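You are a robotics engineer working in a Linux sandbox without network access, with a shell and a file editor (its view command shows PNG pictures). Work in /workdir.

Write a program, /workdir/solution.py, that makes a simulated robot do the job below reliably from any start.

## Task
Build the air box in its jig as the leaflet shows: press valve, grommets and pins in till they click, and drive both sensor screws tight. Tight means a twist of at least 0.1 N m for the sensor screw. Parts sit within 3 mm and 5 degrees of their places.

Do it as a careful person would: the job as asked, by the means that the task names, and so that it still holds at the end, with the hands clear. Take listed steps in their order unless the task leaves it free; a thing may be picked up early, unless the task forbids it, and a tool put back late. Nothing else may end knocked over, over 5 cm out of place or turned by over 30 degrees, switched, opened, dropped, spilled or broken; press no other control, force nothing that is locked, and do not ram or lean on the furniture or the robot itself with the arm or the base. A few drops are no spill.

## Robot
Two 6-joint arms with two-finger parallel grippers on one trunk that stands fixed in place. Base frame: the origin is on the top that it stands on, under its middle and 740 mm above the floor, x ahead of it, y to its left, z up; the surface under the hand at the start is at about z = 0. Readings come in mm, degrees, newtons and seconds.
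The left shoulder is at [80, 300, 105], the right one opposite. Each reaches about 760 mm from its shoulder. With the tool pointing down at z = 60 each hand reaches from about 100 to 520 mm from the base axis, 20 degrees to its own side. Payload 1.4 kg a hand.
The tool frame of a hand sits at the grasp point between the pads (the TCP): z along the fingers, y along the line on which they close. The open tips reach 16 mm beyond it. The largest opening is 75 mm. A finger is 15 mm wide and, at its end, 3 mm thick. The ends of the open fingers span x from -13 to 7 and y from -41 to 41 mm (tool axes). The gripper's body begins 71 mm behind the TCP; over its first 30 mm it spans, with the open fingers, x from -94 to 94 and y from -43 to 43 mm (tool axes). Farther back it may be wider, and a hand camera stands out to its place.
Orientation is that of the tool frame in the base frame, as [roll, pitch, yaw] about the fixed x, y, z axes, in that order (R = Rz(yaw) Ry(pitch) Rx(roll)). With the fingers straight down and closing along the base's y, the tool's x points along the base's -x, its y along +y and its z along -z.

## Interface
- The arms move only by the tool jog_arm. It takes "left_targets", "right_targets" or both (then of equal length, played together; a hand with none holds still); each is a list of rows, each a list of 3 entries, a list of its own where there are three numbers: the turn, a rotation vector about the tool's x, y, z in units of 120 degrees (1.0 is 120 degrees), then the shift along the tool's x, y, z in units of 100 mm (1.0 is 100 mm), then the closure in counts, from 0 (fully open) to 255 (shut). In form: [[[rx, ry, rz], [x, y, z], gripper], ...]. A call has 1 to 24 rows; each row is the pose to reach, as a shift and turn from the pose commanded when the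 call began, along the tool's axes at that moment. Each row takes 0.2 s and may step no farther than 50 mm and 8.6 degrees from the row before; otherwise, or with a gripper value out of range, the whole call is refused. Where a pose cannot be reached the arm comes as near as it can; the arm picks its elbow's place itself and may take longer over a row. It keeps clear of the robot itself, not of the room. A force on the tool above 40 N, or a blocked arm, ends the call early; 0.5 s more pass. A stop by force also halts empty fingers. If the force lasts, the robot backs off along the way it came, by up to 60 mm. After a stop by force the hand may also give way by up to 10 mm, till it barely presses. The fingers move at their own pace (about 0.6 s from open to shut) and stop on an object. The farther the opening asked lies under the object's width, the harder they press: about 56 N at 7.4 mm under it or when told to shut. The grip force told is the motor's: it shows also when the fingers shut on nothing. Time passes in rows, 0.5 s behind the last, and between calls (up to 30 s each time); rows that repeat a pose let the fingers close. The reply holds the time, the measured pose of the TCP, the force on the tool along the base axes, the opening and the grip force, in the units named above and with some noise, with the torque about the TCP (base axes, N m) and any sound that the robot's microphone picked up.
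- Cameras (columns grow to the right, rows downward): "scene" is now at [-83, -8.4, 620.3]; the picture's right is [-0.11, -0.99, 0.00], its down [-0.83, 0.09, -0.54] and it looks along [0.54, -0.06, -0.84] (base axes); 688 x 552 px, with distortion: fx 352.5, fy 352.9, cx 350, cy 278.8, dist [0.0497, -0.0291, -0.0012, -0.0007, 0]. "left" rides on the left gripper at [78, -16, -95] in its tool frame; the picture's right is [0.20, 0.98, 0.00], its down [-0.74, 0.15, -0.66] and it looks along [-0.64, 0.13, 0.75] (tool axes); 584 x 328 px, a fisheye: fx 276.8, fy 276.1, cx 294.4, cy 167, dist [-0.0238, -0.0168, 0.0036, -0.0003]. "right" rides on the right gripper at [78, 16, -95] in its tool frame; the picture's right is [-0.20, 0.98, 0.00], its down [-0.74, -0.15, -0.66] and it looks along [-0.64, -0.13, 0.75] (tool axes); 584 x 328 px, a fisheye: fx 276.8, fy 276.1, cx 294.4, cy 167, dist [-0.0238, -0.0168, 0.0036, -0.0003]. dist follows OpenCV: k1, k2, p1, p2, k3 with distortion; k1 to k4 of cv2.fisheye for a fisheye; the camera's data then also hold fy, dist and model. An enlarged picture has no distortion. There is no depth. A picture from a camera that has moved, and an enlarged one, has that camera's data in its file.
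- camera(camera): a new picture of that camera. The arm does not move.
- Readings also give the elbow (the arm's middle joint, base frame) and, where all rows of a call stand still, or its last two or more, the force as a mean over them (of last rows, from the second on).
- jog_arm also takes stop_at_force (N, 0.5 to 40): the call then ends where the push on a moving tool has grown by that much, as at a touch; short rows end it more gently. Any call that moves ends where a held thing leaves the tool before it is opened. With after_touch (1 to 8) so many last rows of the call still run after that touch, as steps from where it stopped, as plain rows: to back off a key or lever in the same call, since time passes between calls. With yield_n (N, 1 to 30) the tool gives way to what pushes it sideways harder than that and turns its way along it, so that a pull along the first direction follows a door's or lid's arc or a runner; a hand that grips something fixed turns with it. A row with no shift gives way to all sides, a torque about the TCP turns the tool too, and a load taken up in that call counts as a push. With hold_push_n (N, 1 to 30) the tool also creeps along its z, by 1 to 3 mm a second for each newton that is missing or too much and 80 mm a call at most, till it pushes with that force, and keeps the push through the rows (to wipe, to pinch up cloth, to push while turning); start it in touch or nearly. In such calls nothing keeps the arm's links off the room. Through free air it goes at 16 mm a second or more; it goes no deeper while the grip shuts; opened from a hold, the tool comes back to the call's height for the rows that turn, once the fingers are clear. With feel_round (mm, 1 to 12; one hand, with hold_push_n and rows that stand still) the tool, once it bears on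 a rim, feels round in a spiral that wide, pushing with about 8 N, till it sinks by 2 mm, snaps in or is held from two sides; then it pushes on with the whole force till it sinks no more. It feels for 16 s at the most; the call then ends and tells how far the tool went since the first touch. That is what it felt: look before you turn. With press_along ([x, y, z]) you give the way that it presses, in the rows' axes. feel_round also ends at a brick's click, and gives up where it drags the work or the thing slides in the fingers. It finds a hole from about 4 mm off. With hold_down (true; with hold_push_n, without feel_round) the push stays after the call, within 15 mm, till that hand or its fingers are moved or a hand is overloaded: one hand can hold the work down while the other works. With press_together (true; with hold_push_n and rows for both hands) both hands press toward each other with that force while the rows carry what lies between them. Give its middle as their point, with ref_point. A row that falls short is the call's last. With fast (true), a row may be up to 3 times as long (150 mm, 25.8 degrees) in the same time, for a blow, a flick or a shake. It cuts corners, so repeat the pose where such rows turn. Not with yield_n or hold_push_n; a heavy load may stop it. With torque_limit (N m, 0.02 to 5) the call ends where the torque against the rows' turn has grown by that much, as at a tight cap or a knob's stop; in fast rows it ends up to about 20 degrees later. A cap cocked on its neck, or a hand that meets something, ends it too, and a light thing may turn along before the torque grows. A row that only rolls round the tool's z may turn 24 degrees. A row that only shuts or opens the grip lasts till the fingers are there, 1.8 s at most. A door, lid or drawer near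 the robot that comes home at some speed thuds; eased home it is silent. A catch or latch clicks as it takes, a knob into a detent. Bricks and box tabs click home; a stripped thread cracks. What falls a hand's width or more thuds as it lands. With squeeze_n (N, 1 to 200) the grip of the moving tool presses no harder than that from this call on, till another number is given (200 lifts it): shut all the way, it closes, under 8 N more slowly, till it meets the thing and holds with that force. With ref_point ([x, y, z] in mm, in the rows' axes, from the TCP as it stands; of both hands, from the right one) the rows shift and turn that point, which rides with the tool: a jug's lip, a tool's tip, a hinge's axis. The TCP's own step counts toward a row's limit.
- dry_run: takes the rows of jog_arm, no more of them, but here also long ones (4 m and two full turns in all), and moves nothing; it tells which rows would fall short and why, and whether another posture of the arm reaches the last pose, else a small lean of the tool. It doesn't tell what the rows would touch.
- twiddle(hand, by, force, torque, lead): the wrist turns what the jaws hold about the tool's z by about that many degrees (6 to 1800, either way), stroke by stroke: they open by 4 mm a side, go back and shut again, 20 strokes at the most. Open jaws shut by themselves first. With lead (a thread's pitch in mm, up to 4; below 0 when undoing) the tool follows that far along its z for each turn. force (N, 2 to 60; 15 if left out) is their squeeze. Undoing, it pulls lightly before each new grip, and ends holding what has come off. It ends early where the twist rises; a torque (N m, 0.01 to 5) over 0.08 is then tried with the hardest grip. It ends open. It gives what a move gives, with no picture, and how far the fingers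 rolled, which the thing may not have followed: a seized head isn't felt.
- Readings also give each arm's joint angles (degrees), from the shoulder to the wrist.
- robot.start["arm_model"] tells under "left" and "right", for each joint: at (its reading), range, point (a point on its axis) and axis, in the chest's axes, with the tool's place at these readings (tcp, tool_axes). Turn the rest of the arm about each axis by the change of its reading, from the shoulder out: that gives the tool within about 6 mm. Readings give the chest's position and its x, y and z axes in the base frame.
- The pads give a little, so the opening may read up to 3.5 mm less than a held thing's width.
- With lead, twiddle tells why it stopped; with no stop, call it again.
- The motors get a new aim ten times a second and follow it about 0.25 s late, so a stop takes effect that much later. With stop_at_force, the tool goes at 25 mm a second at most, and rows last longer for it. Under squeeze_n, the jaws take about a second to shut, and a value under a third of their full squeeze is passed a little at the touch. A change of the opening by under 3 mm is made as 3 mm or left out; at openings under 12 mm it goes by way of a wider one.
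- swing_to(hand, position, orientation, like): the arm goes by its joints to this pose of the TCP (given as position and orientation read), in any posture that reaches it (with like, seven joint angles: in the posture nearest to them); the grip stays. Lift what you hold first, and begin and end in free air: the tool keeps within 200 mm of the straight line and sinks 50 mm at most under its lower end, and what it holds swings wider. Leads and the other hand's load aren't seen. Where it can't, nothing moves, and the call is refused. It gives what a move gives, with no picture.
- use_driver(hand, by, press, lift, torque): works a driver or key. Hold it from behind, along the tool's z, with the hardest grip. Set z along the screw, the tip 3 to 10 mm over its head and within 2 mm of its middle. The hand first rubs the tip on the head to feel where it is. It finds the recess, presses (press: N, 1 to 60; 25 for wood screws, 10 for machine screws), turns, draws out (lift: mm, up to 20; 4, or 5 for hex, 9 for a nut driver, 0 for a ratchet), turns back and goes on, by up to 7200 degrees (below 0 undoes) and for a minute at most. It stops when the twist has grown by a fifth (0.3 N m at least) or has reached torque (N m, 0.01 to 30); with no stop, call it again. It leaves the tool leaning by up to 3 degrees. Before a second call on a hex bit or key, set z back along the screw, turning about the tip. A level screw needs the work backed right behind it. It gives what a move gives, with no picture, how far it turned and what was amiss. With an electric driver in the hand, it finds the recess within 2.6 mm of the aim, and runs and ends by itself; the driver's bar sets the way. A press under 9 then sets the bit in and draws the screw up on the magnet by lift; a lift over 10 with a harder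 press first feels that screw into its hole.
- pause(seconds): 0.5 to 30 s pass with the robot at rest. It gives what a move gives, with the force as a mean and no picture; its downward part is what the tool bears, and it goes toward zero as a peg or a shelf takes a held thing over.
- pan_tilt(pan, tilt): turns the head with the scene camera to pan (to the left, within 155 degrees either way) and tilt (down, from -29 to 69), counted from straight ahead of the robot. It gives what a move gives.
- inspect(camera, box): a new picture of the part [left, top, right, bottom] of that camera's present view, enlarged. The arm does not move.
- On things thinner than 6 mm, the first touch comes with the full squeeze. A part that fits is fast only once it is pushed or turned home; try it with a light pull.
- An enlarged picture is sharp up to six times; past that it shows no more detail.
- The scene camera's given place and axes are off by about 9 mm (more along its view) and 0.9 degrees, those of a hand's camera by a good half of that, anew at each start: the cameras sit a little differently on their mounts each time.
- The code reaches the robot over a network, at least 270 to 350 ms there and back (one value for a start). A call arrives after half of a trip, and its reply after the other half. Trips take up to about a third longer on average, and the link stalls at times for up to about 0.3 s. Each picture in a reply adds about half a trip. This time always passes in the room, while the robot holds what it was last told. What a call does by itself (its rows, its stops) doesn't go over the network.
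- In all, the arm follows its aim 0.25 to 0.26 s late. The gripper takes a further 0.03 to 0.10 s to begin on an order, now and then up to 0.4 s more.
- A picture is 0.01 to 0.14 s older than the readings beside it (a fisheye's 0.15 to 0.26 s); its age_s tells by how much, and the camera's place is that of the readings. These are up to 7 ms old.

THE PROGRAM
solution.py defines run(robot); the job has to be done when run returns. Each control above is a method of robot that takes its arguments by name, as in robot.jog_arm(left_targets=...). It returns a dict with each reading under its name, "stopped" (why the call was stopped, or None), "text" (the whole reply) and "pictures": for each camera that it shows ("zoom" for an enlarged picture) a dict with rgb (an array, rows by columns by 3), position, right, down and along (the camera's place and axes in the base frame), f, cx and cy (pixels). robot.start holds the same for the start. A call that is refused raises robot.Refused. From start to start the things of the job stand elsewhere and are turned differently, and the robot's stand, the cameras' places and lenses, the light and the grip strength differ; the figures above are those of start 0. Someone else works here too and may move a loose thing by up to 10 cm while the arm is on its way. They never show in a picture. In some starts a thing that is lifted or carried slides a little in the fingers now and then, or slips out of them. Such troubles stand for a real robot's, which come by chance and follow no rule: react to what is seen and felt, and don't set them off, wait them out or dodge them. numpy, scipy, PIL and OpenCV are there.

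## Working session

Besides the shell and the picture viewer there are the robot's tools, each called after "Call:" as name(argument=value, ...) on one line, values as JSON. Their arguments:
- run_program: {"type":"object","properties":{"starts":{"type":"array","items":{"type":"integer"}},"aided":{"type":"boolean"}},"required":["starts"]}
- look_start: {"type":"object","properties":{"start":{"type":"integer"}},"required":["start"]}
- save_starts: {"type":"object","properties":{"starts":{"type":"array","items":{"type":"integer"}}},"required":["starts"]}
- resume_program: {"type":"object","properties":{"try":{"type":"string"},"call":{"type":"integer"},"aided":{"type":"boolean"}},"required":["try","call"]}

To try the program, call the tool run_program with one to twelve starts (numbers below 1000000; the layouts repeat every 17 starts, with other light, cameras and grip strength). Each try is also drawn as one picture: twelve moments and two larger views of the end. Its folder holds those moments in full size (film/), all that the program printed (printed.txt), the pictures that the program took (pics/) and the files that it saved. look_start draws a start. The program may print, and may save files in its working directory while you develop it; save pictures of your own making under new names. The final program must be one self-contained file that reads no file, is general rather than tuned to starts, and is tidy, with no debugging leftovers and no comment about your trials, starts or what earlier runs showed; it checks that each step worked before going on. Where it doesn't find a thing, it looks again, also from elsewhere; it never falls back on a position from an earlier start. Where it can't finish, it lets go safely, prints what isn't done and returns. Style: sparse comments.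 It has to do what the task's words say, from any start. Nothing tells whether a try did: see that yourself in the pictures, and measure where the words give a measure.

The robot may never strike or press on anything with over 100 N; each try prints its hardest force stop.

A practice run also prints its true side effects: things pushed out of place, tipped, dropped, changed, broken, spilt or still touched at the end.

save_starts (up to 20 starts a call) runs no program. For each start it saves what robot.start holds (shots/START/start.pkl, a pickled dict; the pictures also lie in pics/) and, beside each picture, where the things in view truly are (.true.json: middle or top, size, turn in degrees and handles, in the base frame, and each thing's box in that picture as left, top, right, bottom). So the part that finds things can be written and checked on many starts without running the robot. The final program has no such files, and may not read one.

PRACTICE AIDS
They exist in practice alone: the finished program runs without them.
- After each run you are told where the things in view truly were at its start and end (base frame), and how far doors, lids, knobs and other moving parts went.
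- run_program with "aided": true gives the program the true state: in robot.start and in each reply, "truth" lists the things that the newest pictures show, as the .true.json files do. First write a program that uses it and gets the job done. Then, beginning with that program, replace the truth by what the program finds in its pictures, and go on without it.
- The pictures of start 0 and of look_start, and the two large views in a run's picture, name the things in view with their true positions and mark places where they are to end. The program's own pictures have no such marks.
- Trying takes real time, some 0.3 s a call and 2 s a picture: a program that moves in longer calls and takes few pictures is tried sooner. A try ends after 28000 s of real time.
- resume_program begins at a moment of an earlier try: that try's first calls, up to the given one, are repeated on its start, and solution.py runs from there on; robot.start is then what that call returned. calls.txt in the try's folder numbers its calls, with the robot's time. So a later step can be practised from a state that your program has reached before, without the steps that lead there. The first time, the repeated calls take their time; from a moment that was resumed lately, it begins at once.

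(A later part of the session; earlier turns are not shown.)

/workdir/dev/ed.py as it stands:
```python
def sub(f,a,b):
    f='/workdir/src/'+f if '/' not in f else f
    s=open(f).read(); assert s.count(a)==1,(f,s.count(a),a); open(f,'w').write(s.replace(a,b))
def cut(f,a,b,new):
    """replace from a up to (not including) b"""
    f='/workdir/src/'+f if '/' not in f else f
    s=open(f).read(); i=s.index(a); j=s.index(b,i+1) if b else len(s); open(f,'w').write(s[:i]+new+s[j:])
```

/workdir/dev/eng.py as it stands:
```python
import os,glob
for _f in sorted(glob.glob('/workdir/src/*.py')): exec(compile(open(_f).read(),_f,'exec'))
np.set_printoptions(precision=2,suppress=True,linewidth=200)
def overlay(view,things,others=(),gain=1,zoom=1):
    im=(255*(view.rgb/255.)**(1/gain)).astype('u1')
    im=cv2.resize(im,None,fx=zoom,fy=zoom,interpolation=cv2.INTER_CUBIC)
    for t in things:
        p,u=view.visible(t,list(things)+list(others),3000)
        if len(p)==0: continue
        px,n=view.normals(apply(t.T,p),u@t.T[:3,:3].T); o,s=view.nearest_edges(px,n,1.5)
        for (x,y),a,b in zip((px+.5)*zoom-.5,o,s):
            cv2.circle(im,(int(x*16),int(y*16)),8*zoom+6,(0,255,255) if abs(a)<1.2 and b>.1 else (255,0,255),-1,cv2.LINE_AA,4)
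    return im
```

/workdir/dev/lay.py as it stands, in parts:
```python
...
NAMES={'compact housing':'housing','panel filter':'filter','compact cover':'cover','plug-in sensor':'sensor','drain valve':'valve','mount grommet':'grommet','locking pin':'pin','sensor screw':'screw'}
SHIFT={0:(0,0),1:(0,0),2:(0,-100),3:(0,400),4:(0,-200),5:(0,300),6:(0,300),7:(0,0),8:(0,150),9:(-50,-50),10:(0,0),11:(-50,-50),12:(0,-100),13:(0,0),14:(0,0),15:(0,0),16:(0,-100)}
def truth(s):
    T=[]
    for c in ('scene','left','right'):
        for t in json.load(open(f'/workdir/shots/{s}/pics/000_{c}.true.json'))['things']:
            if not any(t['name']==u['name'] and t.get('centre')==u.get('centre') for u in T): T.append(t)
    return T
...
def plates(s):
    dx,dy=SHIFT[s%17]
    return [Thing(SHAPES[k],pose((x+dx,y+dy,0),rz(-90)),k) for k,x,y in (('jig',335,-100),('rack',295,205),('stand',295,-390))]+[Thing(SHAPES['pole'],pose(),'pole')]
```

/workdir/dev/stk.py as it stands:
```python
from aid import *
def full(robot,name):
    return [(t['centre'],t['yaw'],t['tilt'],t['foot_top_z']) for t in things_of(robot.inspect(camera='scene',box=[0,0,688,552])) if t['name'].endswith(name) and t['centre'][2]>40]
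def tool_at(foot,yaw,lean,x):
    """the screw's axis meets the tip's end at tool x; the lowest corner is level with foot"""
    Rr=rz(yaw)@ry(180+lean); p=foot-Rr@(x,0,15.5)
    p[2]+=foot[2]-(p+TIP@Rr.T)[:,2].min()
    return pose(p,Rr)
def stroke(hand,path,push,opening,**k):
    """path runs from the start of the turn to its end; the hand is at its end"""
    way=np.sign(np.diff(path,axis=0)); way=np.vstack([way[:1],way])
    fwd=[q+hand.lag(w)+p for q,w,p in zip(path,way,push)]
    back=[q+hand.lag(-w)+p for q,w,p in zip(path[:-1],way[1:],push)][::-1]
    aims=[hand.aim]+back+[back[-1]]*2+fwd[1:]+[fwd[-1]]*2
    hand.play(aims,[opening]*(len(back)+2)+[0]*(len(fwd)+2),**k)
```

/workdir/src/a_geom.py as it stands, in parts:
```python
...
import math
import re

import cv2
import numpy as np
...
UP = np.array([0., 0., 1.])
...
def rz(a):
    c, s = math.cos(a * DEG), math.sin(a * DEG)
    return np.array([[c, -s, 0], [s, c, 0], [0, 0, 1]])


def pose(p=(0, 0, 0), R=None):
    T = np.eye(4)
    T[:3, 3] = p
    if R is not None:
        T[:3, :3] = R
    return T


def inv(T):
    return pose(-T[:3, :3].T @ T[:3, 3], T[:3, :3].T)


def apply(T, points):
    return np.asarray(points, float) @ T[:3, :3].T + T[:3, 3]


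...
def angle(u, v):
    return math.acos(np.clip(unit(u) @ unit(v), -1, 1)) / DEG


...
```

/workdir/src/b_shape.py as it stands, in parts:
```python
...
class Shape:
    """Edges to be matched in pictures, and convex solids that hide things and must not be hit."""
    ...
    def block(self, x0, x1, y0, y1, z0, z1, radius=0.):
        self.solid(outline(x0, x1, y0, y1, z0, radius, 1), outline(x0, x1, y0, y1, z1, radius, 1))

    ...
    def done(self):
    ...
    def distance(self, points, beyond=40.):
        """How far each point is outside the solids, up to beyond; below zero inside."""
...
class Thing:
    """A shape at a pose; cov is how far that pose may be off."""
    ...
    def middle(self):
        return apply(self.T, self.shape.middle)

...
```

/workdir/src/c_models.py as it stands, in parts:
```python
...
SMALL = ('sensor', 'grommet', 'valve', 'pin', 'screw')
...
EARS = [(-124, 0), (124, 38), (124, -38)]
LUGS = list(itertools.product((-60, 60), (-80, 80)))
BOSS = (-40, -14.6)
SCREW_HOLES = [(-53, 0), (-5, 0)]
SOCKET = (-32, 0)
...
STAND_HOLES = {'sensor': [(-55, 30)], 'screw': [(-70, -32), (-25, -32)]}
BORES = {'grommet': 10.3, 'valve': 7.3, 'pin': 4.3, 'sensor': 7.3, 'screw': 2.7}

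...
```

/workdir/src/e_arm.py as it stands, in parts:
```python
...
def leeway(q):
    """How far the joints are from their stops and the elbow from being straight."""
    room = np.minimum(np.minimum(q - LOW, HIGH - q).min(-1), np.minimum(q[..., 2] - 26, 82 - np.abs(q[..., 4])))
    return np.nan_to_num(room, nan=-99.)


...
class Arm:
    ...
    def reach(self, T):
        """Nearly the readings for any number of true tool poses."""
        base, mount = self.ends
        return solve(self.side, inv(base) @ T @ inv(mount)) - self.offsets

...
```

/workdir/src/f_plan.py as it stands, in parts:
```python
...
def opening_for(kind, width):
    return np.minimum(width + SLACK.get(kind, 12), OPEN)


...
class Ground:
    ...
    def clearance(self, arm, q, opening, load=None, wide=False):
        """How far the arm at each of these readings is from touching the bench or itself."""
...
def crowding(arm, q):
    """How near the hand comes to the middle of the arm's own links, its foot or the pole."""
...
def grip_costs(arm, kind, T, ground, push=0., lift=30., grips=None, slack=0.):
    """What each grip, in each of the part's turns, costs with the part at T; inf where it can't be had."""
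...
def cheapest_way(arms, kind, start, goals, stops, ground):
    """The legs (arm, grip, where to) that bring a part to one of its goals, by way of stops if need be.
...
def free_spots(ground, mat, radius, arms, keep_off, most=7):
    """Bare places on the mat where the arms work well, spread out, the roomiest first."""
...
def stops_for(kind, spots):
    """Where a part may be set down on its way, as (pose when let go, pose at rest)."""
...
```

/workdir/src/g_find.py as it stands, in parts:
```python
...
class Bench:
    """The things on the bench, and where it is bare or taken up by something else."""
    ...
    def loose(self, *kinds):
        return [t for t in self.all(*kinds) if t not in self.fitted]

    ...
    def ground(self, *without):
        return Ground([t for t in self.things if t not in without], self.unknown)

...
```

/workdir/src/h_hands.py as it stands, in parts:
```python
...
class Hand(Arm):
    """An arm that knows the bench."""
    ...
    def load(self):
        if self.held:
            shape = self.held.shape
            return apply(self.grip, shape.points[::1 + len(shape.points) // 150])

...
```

```bash
cd /workdir; cat dev/p1.py dev/p2.py dev/rec.py dev/fake.py dev/f1.py dev/fa.sh; ls shots mos runs | head -120; ls start0/pics
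```

```text
from lay import *
import time
class A:
    def __init__(s,side): s.side=side; s.offsets=np.zeros(6); s.handicap=0; s.name='LR'[side<0]
arms=[A(1),A(-1)]
def base(side):
    s=Shape(20); s.lathe((60,300*side,0),[(52,0),(52,140)]); return Thing(s.done(),pose(),'base')
SEATS=[('housing','jig',(0,0,12),0,25),('valve','housing',(*BOSS,12),30,20)]+[('grommet','housing',(*e,55),30,23) for e in EARS]+[('filter','housing',(0,0,23.5),0,52),('cover','housing',(0,0,63),0,24)]+[('pin','cover',(*l,13),30,26) for l in LUGS]+[('sensor','cover',(*SOCKET,65),15,32)]+[('screw','cover',(*h,78.9),0,14) for h in SCREW_HOLES]
def show(legs,kind):
    out=[]
    for a,k,T in legs:
        G=GRIPS[kind].poses[k]
        out.append(f"{a.name}{k}:{angle(G[:3,2],-UP):.0f}"+(f"@{T[:2,3].round().astype(int).tolist()}t{angle(T[:3,2],UP):.0f}" if T[2,3]<30 and (a,k) != legs[-1][:2] else ''))
    return ' '.join(out)
for s in map(int,sys.argv[1:]):
    t0=time.time()
    things=plates(s)+[base(1),base(-1)]+[x for x in map(from_truth,truth(s)) if x]
    unknown=np.zeros(CELLS,np.float32)
    for t in truth(s):
        if t['name'] not in NAMES:
            b=Shape(50); b.block(-t['size'][0]/2,t['size'][0]/2,-t['size'][1]/2,t['size'][1]/2,0,t['foot_top_z'][1]); things.append(Thing(b.done(),pose((*t['centre'][:2],0),rz(t['yaw'])),'x'))
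    mat=np.zeros(CELLS,bool); dx,dy=SHIFT[s]; mat[420:1000,1100-700+dy:1100+500+dy]=True
    one=lambda k:[t for t in things if t.kind==k][0]
    jig=one('jig'); out=[]
    for t in things:
        p=apply(inv(jig.T),t.middle)
        if t.kind in GRIPS and abs(p[0])<160 and abs(p[1])<100:
            g=Ground([o for o in things if o is not t],unknown)
            sp=free_spots(g,mat,t.shape.radius,arms,jig.T[:2,3])
            r=cheapest_way(arms,t.kind,t.T,[(a,0,30) for a,b in stops_for(t.kind,sp) if norm(between(a,b)[3:])<1],[],g)
            if r is None: out.append(f'!!clear {t.kind}'); continue
            t.T=r[1][-1][2]
    used=set()
    for kind,host,at,push,lift in SEATS:
        c=[t for t in things if t.kind==kind and id(t) not in used]
        if not c: continue
        t=c[0]; used.add(id(t)); g=Ground([o for o in things if o is not t],unknown)
        goal=one(host).T@pose(at)
        r=cheapest_way(arms,kind,t.T,[(goal,push,lift)],stops_for(kind,free_spots(g,mat,t.shape.radius,arms,jig.T[:2,3])),g)
        if r is None:
            out.append(f'!!{kind}({[int(np.isfinite(grip_costs(a,kind,T,g,*h)).sum()) for T,h in ((t.T,()),(goal,(push,lift))) for a in arms]})')
        else: out.append(f'{kind[:3]} {r[0]:.0f} '+show(r[1],kind))
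        t.T=goal
    print(s,f'{time.time()-t0:.0f}s',' | '.join(out),flush=True)
from lay import *
class R: start=pickle.load(open('/workdir/shots/0/start.pkl','rb'))
def tips(opening):
    pts=[]
    for z in np.r_[15.5,14:-14:-2,-16:-61:-5]:
        back,front,thick=(np.interp(-z,-FINGER[:,0],FINGER[:,k]) for k in (1,2,3))
        pts+=[(x,s*(opening/2+y),z) for x in np.linspace(back,front,6) for y in (0,thick) for s in(-1,1)]
    return np.array(pts)
def tool_at(foot,yaw,lean,off):
    Rr=rz(yaw)@ry(180+lean); low=TIP[np.argmin(TIP@Rr[2])]
    if abs(lean)<8: low=np.array([1,0,15.5])
    return pose(foot-Rr@low+rz(yaw)@(off,0,0),Rr)
for s in (0,2,3,4,5,8,9):
    b=Bench(R); b.things+=plates(s)[:3]; jig=b.one('jig')
    ho=Thing(SHAPES['housing'],jig.T@pose((0,0,12)),'housing'); co=Thing(SHAPES['cover'],ho.T@pose((0,0,63)),'cover'); se=Thing(SHAPES['sensor'],co.T@pose((*SOCKET,65)),'sensor')
    b.things+=[ho,co,se]; g=b.ground(se,co)
    for hole in SCREW_HOLES:
        foot=apply(co.T,(*hole,68.9)); out=[]
        for name in ('left','right'):
            h=Hand(R,name,b); res=[]
            for lean in range(-50,51,5):
                yaws=np.arange(0,360,3.); T=np.array([tool_at(foot,y,lean,0) for y in yaws]); q=h.reach(T)
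                ok=leeway(q)>4
                P=tips(16)
                for i in np.nonzero(ok)[0]:
                    w=apply(T[i],P); w=w[w[:,2]>foot[2]+1.5]; w2=apply(T[i],HAND[HAND[:,4]==2,:3])
                    ok[i]=min(t.shape.distance(apply(inv(t.T),w),8).min() for t in (se,co))>.8 and min(t.shape.distance(apply(inv(t.T),w2),15).min() for t in (se,co))>8 and crowding(h,q[i:i+1])[0]>80
                run=0;best=(0,0)
                for i in range(240):
                    run=run+1 if ok[i%120] else 0
                    best=max(best,(run,i))
                res.append(((best[0]-1)*3,lean,(best[1]-best[0]/2+.5)*3%360))
            out.append(name[0]+' '+' '.join(f'{l}:{a}' for a,l,y in res if a>15))
        print(s,hole[0],'\n     '.join(out))
import pickle,time
class Rec:
    """records calls"""
    def __init__(s,robot): s.robot=robot; s.start=robot.start; s.Refused=robot.Refused; s.log=[]; s.last=robot.start
    def __getattr__(s,n):
        def f(**k):
            r=getattr(s.robot,n)(**k); s.last=r
            s.log.append((n,k,{a:b for a,b in r.items() if a!='pictures'},{c:{a:b for a,b in p.items() if a!='rgb'} for c,p in r.get('pictures',{}).items()}))
            return r
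        return f
    def save(s): pickle.dump(s.log,open('rec.pkl','wb'))
"""offline stand-in for the robot's scene camera, from saved tiles"""
from lay import *
class Fake:
    def __init__(s,n):
        d=pickle.load(open(f'/workdir/mos/{n}.pkl','rb')); s.start=d['start']; s.n=n; s.calls=0
        s.truth=[]
        for t in d['truth']:
            if t not in s.truth: s.truth.append(t)
        s.tiles=[(np.array(b,float),dict(p,rgb=cv2.imdecode(p['rgb'],1))) for b,p in d['tiles']]
        s.lens=s.start['pictures']['scene']
    def inspect(s,camera,box):
        s.calls+=1
        b=np.array(box,float); L=s.lens; wide=s.tiles[0][1]
        if b[2]-b[0]>600: return {'pictures':{'zoom':wide}}
        px=np.array([[b[0],b[1]],[b[2],b[3]]]); n=(px-(L['cx'],L['cy']))/L['f']
        f=688/(n[1,0]-n[0,0]); size=(688,int(f*(n[1,1]-n[0,1]))); c=-n[0]*f
        out=None
        for _,t in s.tiles:
            k=f/t['f']; src=t['rgb']
            if k<.7: src=cv2.GaussianBlur(src,(0,0),.35/k)
            M=np.array([[k,0,c[0]-.5-k*(t['cx']-.5)],[0,k,c[1]-.5-k*(t['cy']-.5)]])
            im=cv2.warpAffine(src,M,size,flags=cv2.INTER_LINEAR,borderMode=cv2.BORDER_REPLICATE)
            m=cv2.warpAffine(np.ones(src.shape[:2],'u1'),M,size,flags=cv2.INTER_NEAREST)>0
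            out=im if out is None else np.where(m[...,None],im,out)
        return {'pictures':{'zoom':dict(wide,rgb=out,f=f,cx=c[0],cy=c[1])}}
from fake import *
import time
def compare(b,n,truth):
    out=[]; used=set()
    for t in plates(n)[:3]+[x for x in map(from_truth,truth) if x]:
        c=[u for u in b.all(t.kind) if id(u) not in used]
        u=min(c,key=lambda u:norm(u.middle-t.middle)) if c else None
        if u is None or norm(u.middle-t.middle)>25: out.append(f'!!MISS {t.kind}{t.middle.round()}'); continue
        used.add(id(u)); d=norm(u.middle-t.middle); dt=angle(u.T[:3,2],UP)-angle(t.T[:3,2],UP)
        a=wrap(heading(u.T[:3,0])-heading(t.T[:3,0])) if t.kind not in HEADS else 0
        if t.kind=='filter': a=wrap(2*a)/2
        out.append(f'{t.kind[:3]} {d:.1f}'+(f' tilt{dt:.0f}' if abs(dt)>5 else '')+(f' yaw{a:.0f}' if abs(a)>1.5 else '')+(f' z{(u.middle-t.middle)[2]:.0f}' if abs((u.middle-t.middle)[2])>2.5 else ''))
    out+=[f'!!EXTRA {u.kind}{u.middle.round()}' for u in b.things[3:] if id(u) not in used]
    return ', '.join(out)
if __name__=='__main__':
  for n in map(int,sys.argv[1:]):
    F=Fake(n); b=Bench(F); t0=time.time(); b.survey()
    print(n,f'{time.time()-t0:.0f}s',F.calls,compare(b,n,F.truth),flush=True)
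    w=b.head.picture(); im=overlay(w,b.things,(),1,2)
    u=cv2.resize(b.unknown,b.mat.shape[::-1]); top=np.dstack([u*.9,b.mat*150+b.table*50,cv2.resize(b.ground().heights-b.unknown,b.mat.shape[::-1]).clip(0,80)*3]).astype('u1')[::-1,::-1]
    im[:350,:550]=top; cv2.imwrite(f'/tmp/f{n}.png',im[...,::-1])
cd /workdir/dev; export OPENBLAS_NUM_THREADS=1
(python3 f1.py 17 20 21 22 24 > /tmp/o1 2>&1 & python3 f1.py 25 29 30 31 33 > /tmp/o2 2>&1; wait; cat /tmp/o1 /tmp/o2 | sed -E 's/[a-z]{3} [01]\.[0-9], //g; s/ +/ /g' | cut -c1-330)
mos:
17.pkl
20.pkl
21.pkl
22.pkl
24.pkl
25.pkl
29.pkl
30.pkl
31.pkl
33.pkl

runs:
002_start0
003_start0
004_start0
004_start3
004_start4
004_start7
005_start7
005_start8
006_start10
007_start10
008_start0
008_start10
009_start0
009_start10
010_start0
010_start10
011_start0
011_start10
012_start17
012_start20
012_start21
012_start22
012_start24
012_start25
012_start29
012_start30
012_start31
012_start33
013_start17
013_start20
013_start24
014_start17
014_start27
015_start27
016_start17
016_start27
017_start17
017_start27
018_start17
019_start17
019_start27
019_start53
019_start60
020_start17
020_start27
020_start53
020_start60
021_start53
022_start53
023_start53
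024_start53
025_start53
026_start53
027_start53
028_start53
029_start53
030_start53
031_start53

shots:
0
1
10
11
12
13
14
15
16
2
3
4
5
6
7
8
9
000_left.json
000_left.png
000_right.json
000_right.png
000_scene.json
000_scene.png
```

View /workdir/start0/pics/000_scene.png

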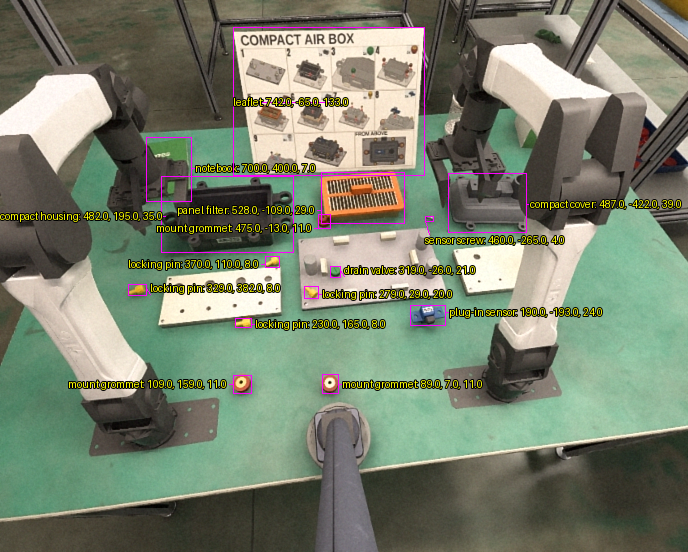

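```bash
cd /workdir; bash dev/fa.sh; cat dev/sol_x3.py dev/sol_x4.py dev/sol_x5.py | head -120
```

```text
17 43s 46 scr 2.3, scr 0.6
20 43s 43 hou 2.0, !!MISS grommet[120. 442. 11.], !!MISS pin[183. 724. 8.], scr 0.9
21 41s 45 sen 2.0, scr 0.7
22 51s 57 !!MISS grommet[ 80. 608. 11.], scr 0.9
24 49s 50 scr 1.0
25 39s 33 scr 1.1
29 38s 34 scr 0.9
30 43s 47 !!MISS screw[ 248. -234. 16.], !!EXTRA screw[254. 47. 5.]
31 43s 38 scr 0.8
33 41s 36 scr 0.7
import sys; sys.path.insert(0,'/workdir/dev')
from stk import *
import traceback
def run(robot):
    robot,job,ex=resume(robot,'/workdir/runs/023_start53/cp/s12.pkl'); b=job.bench; hand=ex['hand']; part=ex['part']
    try:
        foot=apply(b.one('cover').T,(*SCREW_HOLES[1],68.4))
        hand.fingers(17)
        T=np.array([tool_at(foot,y,20,-2) for y in np.linspace(-90+30,-90-18,8)])
        path=np.array([hand.joints(t) for t in T]); log(leeway(path),between(hand.T,T[-1]))
        push=[wind_up(hand.frames(q),-2.5*UP,foot) for q in path]
        hand.line(raised(T[-1],3),free=False)
        for k in range(48):
            try: stroke(hand,path,push,17)
            except Stopped:
                hand.fingers(17); hand.swing(hand.q); hand.line(T[-1],free=False); continue
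            log(k,between(T[-1],hand.T),'F',hand.force,'M',robot.last['right_moment'],'w',hand.width,full(robot,'screw') if k%6==0 or k>30 else '')
            checkpoint(robot,job,f's{k}',hand=hand,part=part) if k%5==0 else 0
    except Exception as e: log(traceback.format_exc()[-900:])
    robot.save()
import sys; sys.path.insert(0,'/workdir/dev')
from stk import *
import traceback
def run(robot):
    robot,job,ex=resume(robot,'/workdir/runs/025_start53/cp/s40.pkl'); b=job.bench; hand=ex['hand']; part=ex['part']
    try:
        foot=apply(b.one('cover').T,(*SCREW_HOLES[1],68.4))
        for lean,x in ((8,-1),)*5:
            hand.fingers(18)
            T=np.array([tool_at(foot,y,lean,x) for y in np.linspace(-90+25,-90-11,7)])
            path=np.array([hand.joints(t) for t in T])
            push=[wind_up(hand.frames(q),-1*UP,foot) for q in path]
            hand.line(raised(hand.T,4),free=False); hand.line(raised(T[0],4)); hand.settle(raised(T[0],4),tries=3); hand.line(raised(T[0],-.5),free=False)
            hand.shut(); log('lean',lean,x,between(T[0],hand.T),hand.width)
            for q,t,p in zip(path[1:],T[1:],push):
                try: hand.play([q+hand.lag(np.sign(path[-1]-path[0]))+p])
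                except Stopped: hand.swing(hand.q); break
                m=robot.last['right_moment']; 
                log(between(t,hand.T),'F',hand.force,'M',m,'w',hand.width,full(robot,'screw')[0][1])
    except Exception as e: log(traceback.format_exc()[-900:])
    robot.save()
import sys; sys.path.insert(0,'/workdir/dev')
from stk import *
import traceback
def run(robot):
    robot,job,ex=resume(robot,'/workdir/runs/025_start53/cp/s40.pkl'); b=job.bench; hand=ex['hand']; part=ex['part']
    def drv():
        for cam in ('scene','right'):
            r=robot.camera(camera=cam)
            for t in things_of(r):
                if 'driver' in t['name']: return t
    try:
        hand.fingers(18); hand.steer(climb(hand,hand.q,[10,20,35])[1:])
        d=b.one('driver'); b.things.remove(d)
        u=unit(np.array([-1,4.,26])*(1,.68,1)); u=unit(np.array([-.005,.105,1])); c=np.array([295.5,-553,82.])
        R=turn_onto(UP,u)@rz(180-47)@ry(180); T=pose(c,R)
        if leeway(hand.joints(raised(T,55)))<2: R=turn_onto(UP,u)@rz(-47)@ry(180); T=pose(c,R)
        log(hand.joints(T),hand.joints(raised(T,55)))
        hand.travel(hand.joints(raised(T,55)),60); hand.look(); hand.line(raised(T,20)); hand.settle(raised(T,20),tries=2); hand.line(T); hand.settle(T,tries=2,within=1); hand.shut(); log('w',hand.width,drv())
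        hand.line(shifted(hand.T,u*55)); t=drv(); log(t,hand.T)
        foot=apply(b.one('cover').T,(*SCREW_HOLES[1],72.5))
        Tt=pose(foot+(0,0,62+14),rz(20)@ry(180))
        q=hand.joints(Tt)
        hand.steer(resample([hand.q,climb(hand,hand.q,[40])[1],climb(hand,q,[30])[1],q],20)[0][1:])
        Tt=pose(foot+(0,0,68),rz(-10)@ry(180)); hand.line(Tt); hand.look(); log(hand.settle(Tt,tries=4),hand.q,drv())
        def tip():
            t=drv(); return np.array(t['centre'])+47.5*(rz(t['yaw'])@ry(t['tilt']))[:,0]
        for rep in range(2):
            Tt=pose(foot+(0,0,68),rz(60)@ry(180)); hand.line(Tt); hand.look()
            for _ in range(2):
                hand.settle(Tt,point=(0,0,62),tries=3); p=tip(); log('tip',p); Tt=shifted(hand.T,np.array([335,-195,100.])-p)
            hand.settle(Tt,point=(0,0,62),tries=3); log('tip',tip()); robot.inspect(camera='right',box=[230,50,370,190])
            ax=pose((*tip()[:2],0)); T0=raised(hand.T,-6)
            for a in range(0,-161,-8):
                T=ax@pose(R=rz(a))@inv(ax)@T0; q=hand.joints(T)
                hand.steer([q],rest=1,free=False,push=wind_up(hand.frames(q),-16*UP,ax[:3,3]+97*UP))
                log(a,between(T,hand.T),hand.force,robot.last['right_moment'],full(robot,'screw')[0][1])
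            hand.line(raised(hand.T,8))
    except Exception as e: log(traceback.format_exc()[-900:])
    robot.save()
```

```bash
cd /workdir/dev; cat > p1.py <<'EOF'
from lay import *
import time
class R: start=pickle.load(open('/workdir/shots/0/start.pkl','rb'))
def show(legs,kind):
    out=[]
    for n,(a,k,T) in enumerate(legs):
        G=GRIPS[kind].poses[k]
        out.append(f"{a.name[0]}{angle(G[:3,2],-UP):.0f}"+(f"@{T[:2,3].round().astype(int).tolist()}".replace(' ','') if n<len(legs)-1 else ''))
    return ' '.join(out)
def scene(s):
    job=Job(R); b=job.bench
    b.things+=plates(s)[:3]+[x for x in map(from_truth,truth(s)) if x]
    for t in truth(s):
        if t['name'] not in NAMES and 'driver' not in t['name']:
            x=Shape(50); x.block(-t['size'][0]/2,t['size'][0]/2,-t['size'][1]/2,t['size'][1]/2,0,t['foot_top_z'][1]); b.things.append(Thing(x.done(),pose((*t['centre'][:2],0),rz(t['yaw'])),'x'))
    dx,dy=SHIFT[s]; b.mat[105:250,(1100-700+dy)//4:(1100+500+dy)//4]=True
    return job,b
if __name__=='__main__':
  for s in map(int,sys.argv[1:]):
    t0=time.time(); job,b=scene(s); jig=b.one('jig'); out=[]
    for t in job.in_the_way():
        r=job.plan(t,job.spots(t))
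        if r is None: out.append(f'!!clear {t.kind}'); continue
        t.T=r[1][-1][2]
    for seat in SEATS:
        c=b.loose(seat.kind)
        if not c: continue
        t=c[0]; goal=job.home(seat)
        r=job.plan(t,[(goal,seat.push,seat.lift)]); g=b.ground(t)
        if r is None:
            out.append(f'!!{t.kind}{t.middle.round()}({[int(np.isfinite(grip_costs(a,t.kind,T,g,*h)).sum()) for T,h in ((t.T,()),(goal,(seat.push,seat.lift))) for a in job.hands]})')
        elif r[0]>11 or len(r[1])>1: out.append(f'{t.kind[:3]} {r[0]:.0f} '+show(r[1],t.kind))
        t.T=goal; b.fitted.append(t)
    print(s,f'{time.time()-t0:.0f}s',' | '.join(out),flush=True)
EOF
python3 - <<'EOF'
import sys; sys.path.insert(0,'/workdir/dev')
from ed import *
sub('a_geom.py','import re\n','import re\nfrom collections import defaultdict, namedtuple\n')
sub('c_models.py',"BORES = {","""TOPS = dict(housing=(0, 0, 4.4), filter=(0, 0, 57), cover=(-6, 0, 65), sensor=(0, 0, 23.7), grommet=(0, 0, 11.5),
            valve=(0, 0, 11), pin=(0, 0, 13), screw=(0, 0, 4.1))
FLANGE = 68.4

# The leaflet's steps: where a part ends on its host, how deep it goes in, from how high it comes, and the push in N.
Seat = namedtuple('Seat', 'kind host at depth lift push')
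SEATS = [Seat('housing', 'jig', (0, 0, 12), 16, 28, 0),
         Seat('valve', 'housing', (*BOSS, 12), 7.2, 20, 30),
         *[Seat('grommet', 'housing', (*ear, 55), 11, 23, 30) for ear in EARS],
         Seat('filter', 'housing', (0, 0, 23.5), 46, 54, 0),
         Seat('cover', 'housing', (0, 0, 63), 7, 24, 0),
         *[Seat('pin', 'cover', (*lug, 13), 16, 26, 30) for lug in LUGS],
         Seat('sensor', 'cover', (*SOCKET, 65), 23.7, 32, 10),
         *[Seat('screw', 'cover', (*hole, 75.4), 7, 15, 0) for hole in SCREW_HOLES]]
BORES = {""")
EOF
cat > /workdir/src/i_job.py <<'EOF'


# ---------------------------------------------------------------- the job

class Job:
    def __init__(self, robot):
        self.bench = Bench(robot)
        self.hands = [Hand(robot, name, self.bench) for name in ('left', 'right')]

    def home(self, seat):
        return self.bench.one(seat.host).T @ pose(seat.at)

    def stops(self, part):
        spots = free_spots(self.bench.ground(part), self.bench.mat, part.shape.radius, self.hands, self.bench.one('jig').T[:2, 3])
        return stops_for(part.kind, spots)

    def spots(self, part):
        return [(release, 0, 30) for release, rest in self.stops(part) if np.allclose(release, rest)]

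    def plan(self, part, goals):
        return cheapest_way(self.hands, part.kind, part.T, goals, self.stops(part), self.bench.ground(part))

    def in_the_way(self):
        jig = self.bench.one('jig')
        return [part for part in self.bench.loose(*SMALL) if np.all(np.abs(apply(inv(jig.T), part.middle)[:2]) < (160, 100))]
EOF
export OPENBLAS_NUM_THREADS=1; (python3 p1.py 0 1 2 3 4 5 6 7 8 > /tmp/o1 2>&1 & python3 p1.py 9 10 11 12 13 14 15 16 > /tmp/o2 2>&1; wait; cat /tmp/o1 /tmp/o2)
```

```text
0 8s gro 14 l140@[396,356] l60 | !!pin[230. 165.   8.]([0, 0, 60, 50]) | !!pin[370. 110.   8.]([0, 0, 0, 124]) | scr 12 r65@[148,23] l60
1 7s !!clear pin | pin 15 r130@[148,30] l45 | !!pin[266. -12.  20.]([0, 0, 0, 124]) | !!screw[ 301. -262.    4.]([0, 0, 42, 0]) | !!screw[ 208. -161.    4.]([0, 0, 7, 73])
2 6s !!pin[228.  25.   8.]([0, 0, 21, 104]) | pin 13 l85@[299,291] r45 | !!screw[ 189. -327.    4.]([0, 0, 0, 65])
3 7s !!pin[193. 687.   8.]([12, 0, 123, 0]) | !!pin[213. 334.   8.]([0, 0, 213, 44]) | pin 13 l115@[281,-205] r55 | !!screw[168.  50.   4.]([18, 7, 0, 0])
4 9s !!clear screw | !!cover[ 526. -672.   39.]([0, 1, 0, 20]) | !!pin[369. -89.   8.]([0, 0, 46, 224]) | pin 12 l85@[288,218] l55 | !!pin[268. 132.   8.]([0, 0, 0, 119]) | !!screw[ 323. -415.   16.]([0, 0, 18, 0]) | !!screw[ 200. -395.    4.]([0, 0, 0, 51])
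5 7s !!clear pin | cov 13 r23@[460,-272] r38 | pin 14 l100@[82,616] l55 | !!pin[284. 237.  20.]([0, 0, 210, 91]) | scr 12 l80@[83,629] l40
6 4s cov 14 r23@[460,-272] r38 | !!pin[192. 306.   8.]([0, 0, 242, 22]) | scr 11 l70@[168,-15] l40
7 7s !!pin[225. 132.   8.]([0, 0, 60, 50]) | sen 17 r53@[98,-619] r23 | scr 11 r75@[148,23] l60 | !!screw[ 174. -195.    4.]([0, 0, 7, 73])
8 10s gro 10 l40@[244,576] l15 | !!pin[230. 379.   8.]([0, 0, 258, 99]) | !!pin[366. 348.   8.]([0, 0, 125, 6]) | pin 13 l85@[160,-110] r60 | scr 12 r65@[160,-107] l40 | !!screw[ 314. -130.    4.]([0, 0, 27, 64])
9 9s pin 16 l105@[287,377] l55 | !!pin[470. -19.   8.]([0, 0, 52, 183]) | pin 14 r90@[372,-422] r55 | scr 13 r50@[85,108] l50 | !!screw[ 180. -234.    4.]([0, 0, 0, 78])
10 6s !!pin[222. 220.   8.]([0, 0, 60, 50]) | !!pin[274. 334.   8.]([0, 0, 0, 124])
11 8s !!clear pin | cov 9 r15@[436,-420] r8 | !!pin[343. -76.  20.]([0, 0, 52, 183]) | !!pin[234. 285.   8.]([0, 0, 1, 154]) | scr 14 r80@[85,108] l50
12 8s !!clear pin | pin 12 l70 | !!pin[304. -96.  20.]([0, 0, 21, 104]) | pin 13 l100@[168,-22] r45 | scr 11 r80@[171,-17] l50
13 8s val 22 l140@[412,294] l50@[380,384] l10 | pin 12 r90@[148,30] l45 | pin 15 l55@[86,92] r55 | scr 11 r75@[148,23] l60
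14 7s cov 11 r23@[460,-568] r30 | pin 12 l110@[265,427] l60 | !!pin[334.  69.   8.]([0, 0, 60, 50]) | scr 11 r75@[148,31] l60
15 7s cov 11 r15@[460,-568] r23 | pin 12 r100@[148,26] r45 | pin 13 r80@[148,30] l45 | pin 17 l70@[86,92] r55 | scr 11 r75@[148,23] l60
16 10s val 28 r135@[101,-63] r50@[176,-620] r5 | !!pin[438. -70.   8.]([0, 0, 105, 228]) | !!pin[299. -31.   8.]([0, 0, 21, 104]) | pin 13 r95@[82,-640] r55 | scr 17 r70@[171,-17] l50 | !!screw[ 156. -255.    4.]([0, 0, 0, 65])
```

```bash
cd /workdir/dev; cat > /tmp/t.py <<'EOF'
import sys; sys.path.insert(0,'/workdir/dev')
from p1 import *
for s,c in ((12,(304,-96,20)),(0,(370,110,8)),(16,(438,-70,8)),(4,(200,-395,4)),(2,(189,-327,4))):
    job,b=scene(s); t=min(b.loose('pin','screw'),key=lambda t:norm(t.middle-c)); g=b.ground(t); G=GRIPS[t.kind]
    print(s,t.kind,t.middle,t.T[:3,2], [(o.kind,o.middle) for o in b.things if o is not t and o.shape.distance(apply(inv(o.T),t.middle[None]))[0]<35])
    tools=(t.T@G.turns[None]@G.poses[:,None]); k,s_=np.nonzero((tools[...,2,2]<-.1)&(np.abs(tools[...,2,1])<.45)); tools=tools[k,s_]
    for a in job.hands:
        q=a.reach(tools); ok=leeway(q)>3
        if ok.any():
            gap=g.clearance(a,q[ok],opening_for(t.kind,G.widths[0])); print('  ',a.name,ok.sum(),np.sort(gap)[::-1][:6],crowding(a,q[ok]).max())
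EOF
python3 /tmp/t.py
```

```text
12 pin [304. -96.  20.] [0.14 0.99 0.  ] [('jig', array([ 335., -200.,   27.]))]
   left 50 [-24.7  -24.85 -25.08 -25.39 -33.3  -33.34] 128.7216579661935
   right 65 [ -8.23  -8.42  -8.62 -10.94 -10.94 -12.4 ] 128.84133653451443
0 pin [370. 110.   8.] [-0.89 -0.45  0.  ] [('rack', array([295., 205.,   9.]))]
   left 114 [ -8.95  -9.81 -11.18 -12.05 -12.06 -12.22] 128.84133653451443
   right 43 [ -8.95  -9.81 -12.22 -12.94 -12.94 -12.94] 128.82956671908138
16 pin [438. -70.   8.] [ 0.36 -0.93  0.  ] [('jig', array([ 335., -200.,   27.]))]
   left 39 [ -8.26  -8.46 -10.8  -16.24 -17.4  -21.94] 128.6313578276467
   right 89 [-5.55 -6.36 -8.08 -8.26 -8.28 -8.46] 128.84133653451443
4 screw [ 200. -395.    4.] [ 0.94 -0.27  0.21] []
   right 82 [ 1.57  1.41 -1.5  -1.5  -1.65 -1.77] 90.11568355495763
2 screw [ 189. -327.    4.] [0.97 0.1  0.21] []
   right 89 [ -8.78 -11.46 -11.97 -12.11 -13.43 -16.48] 74.00967015976268
```

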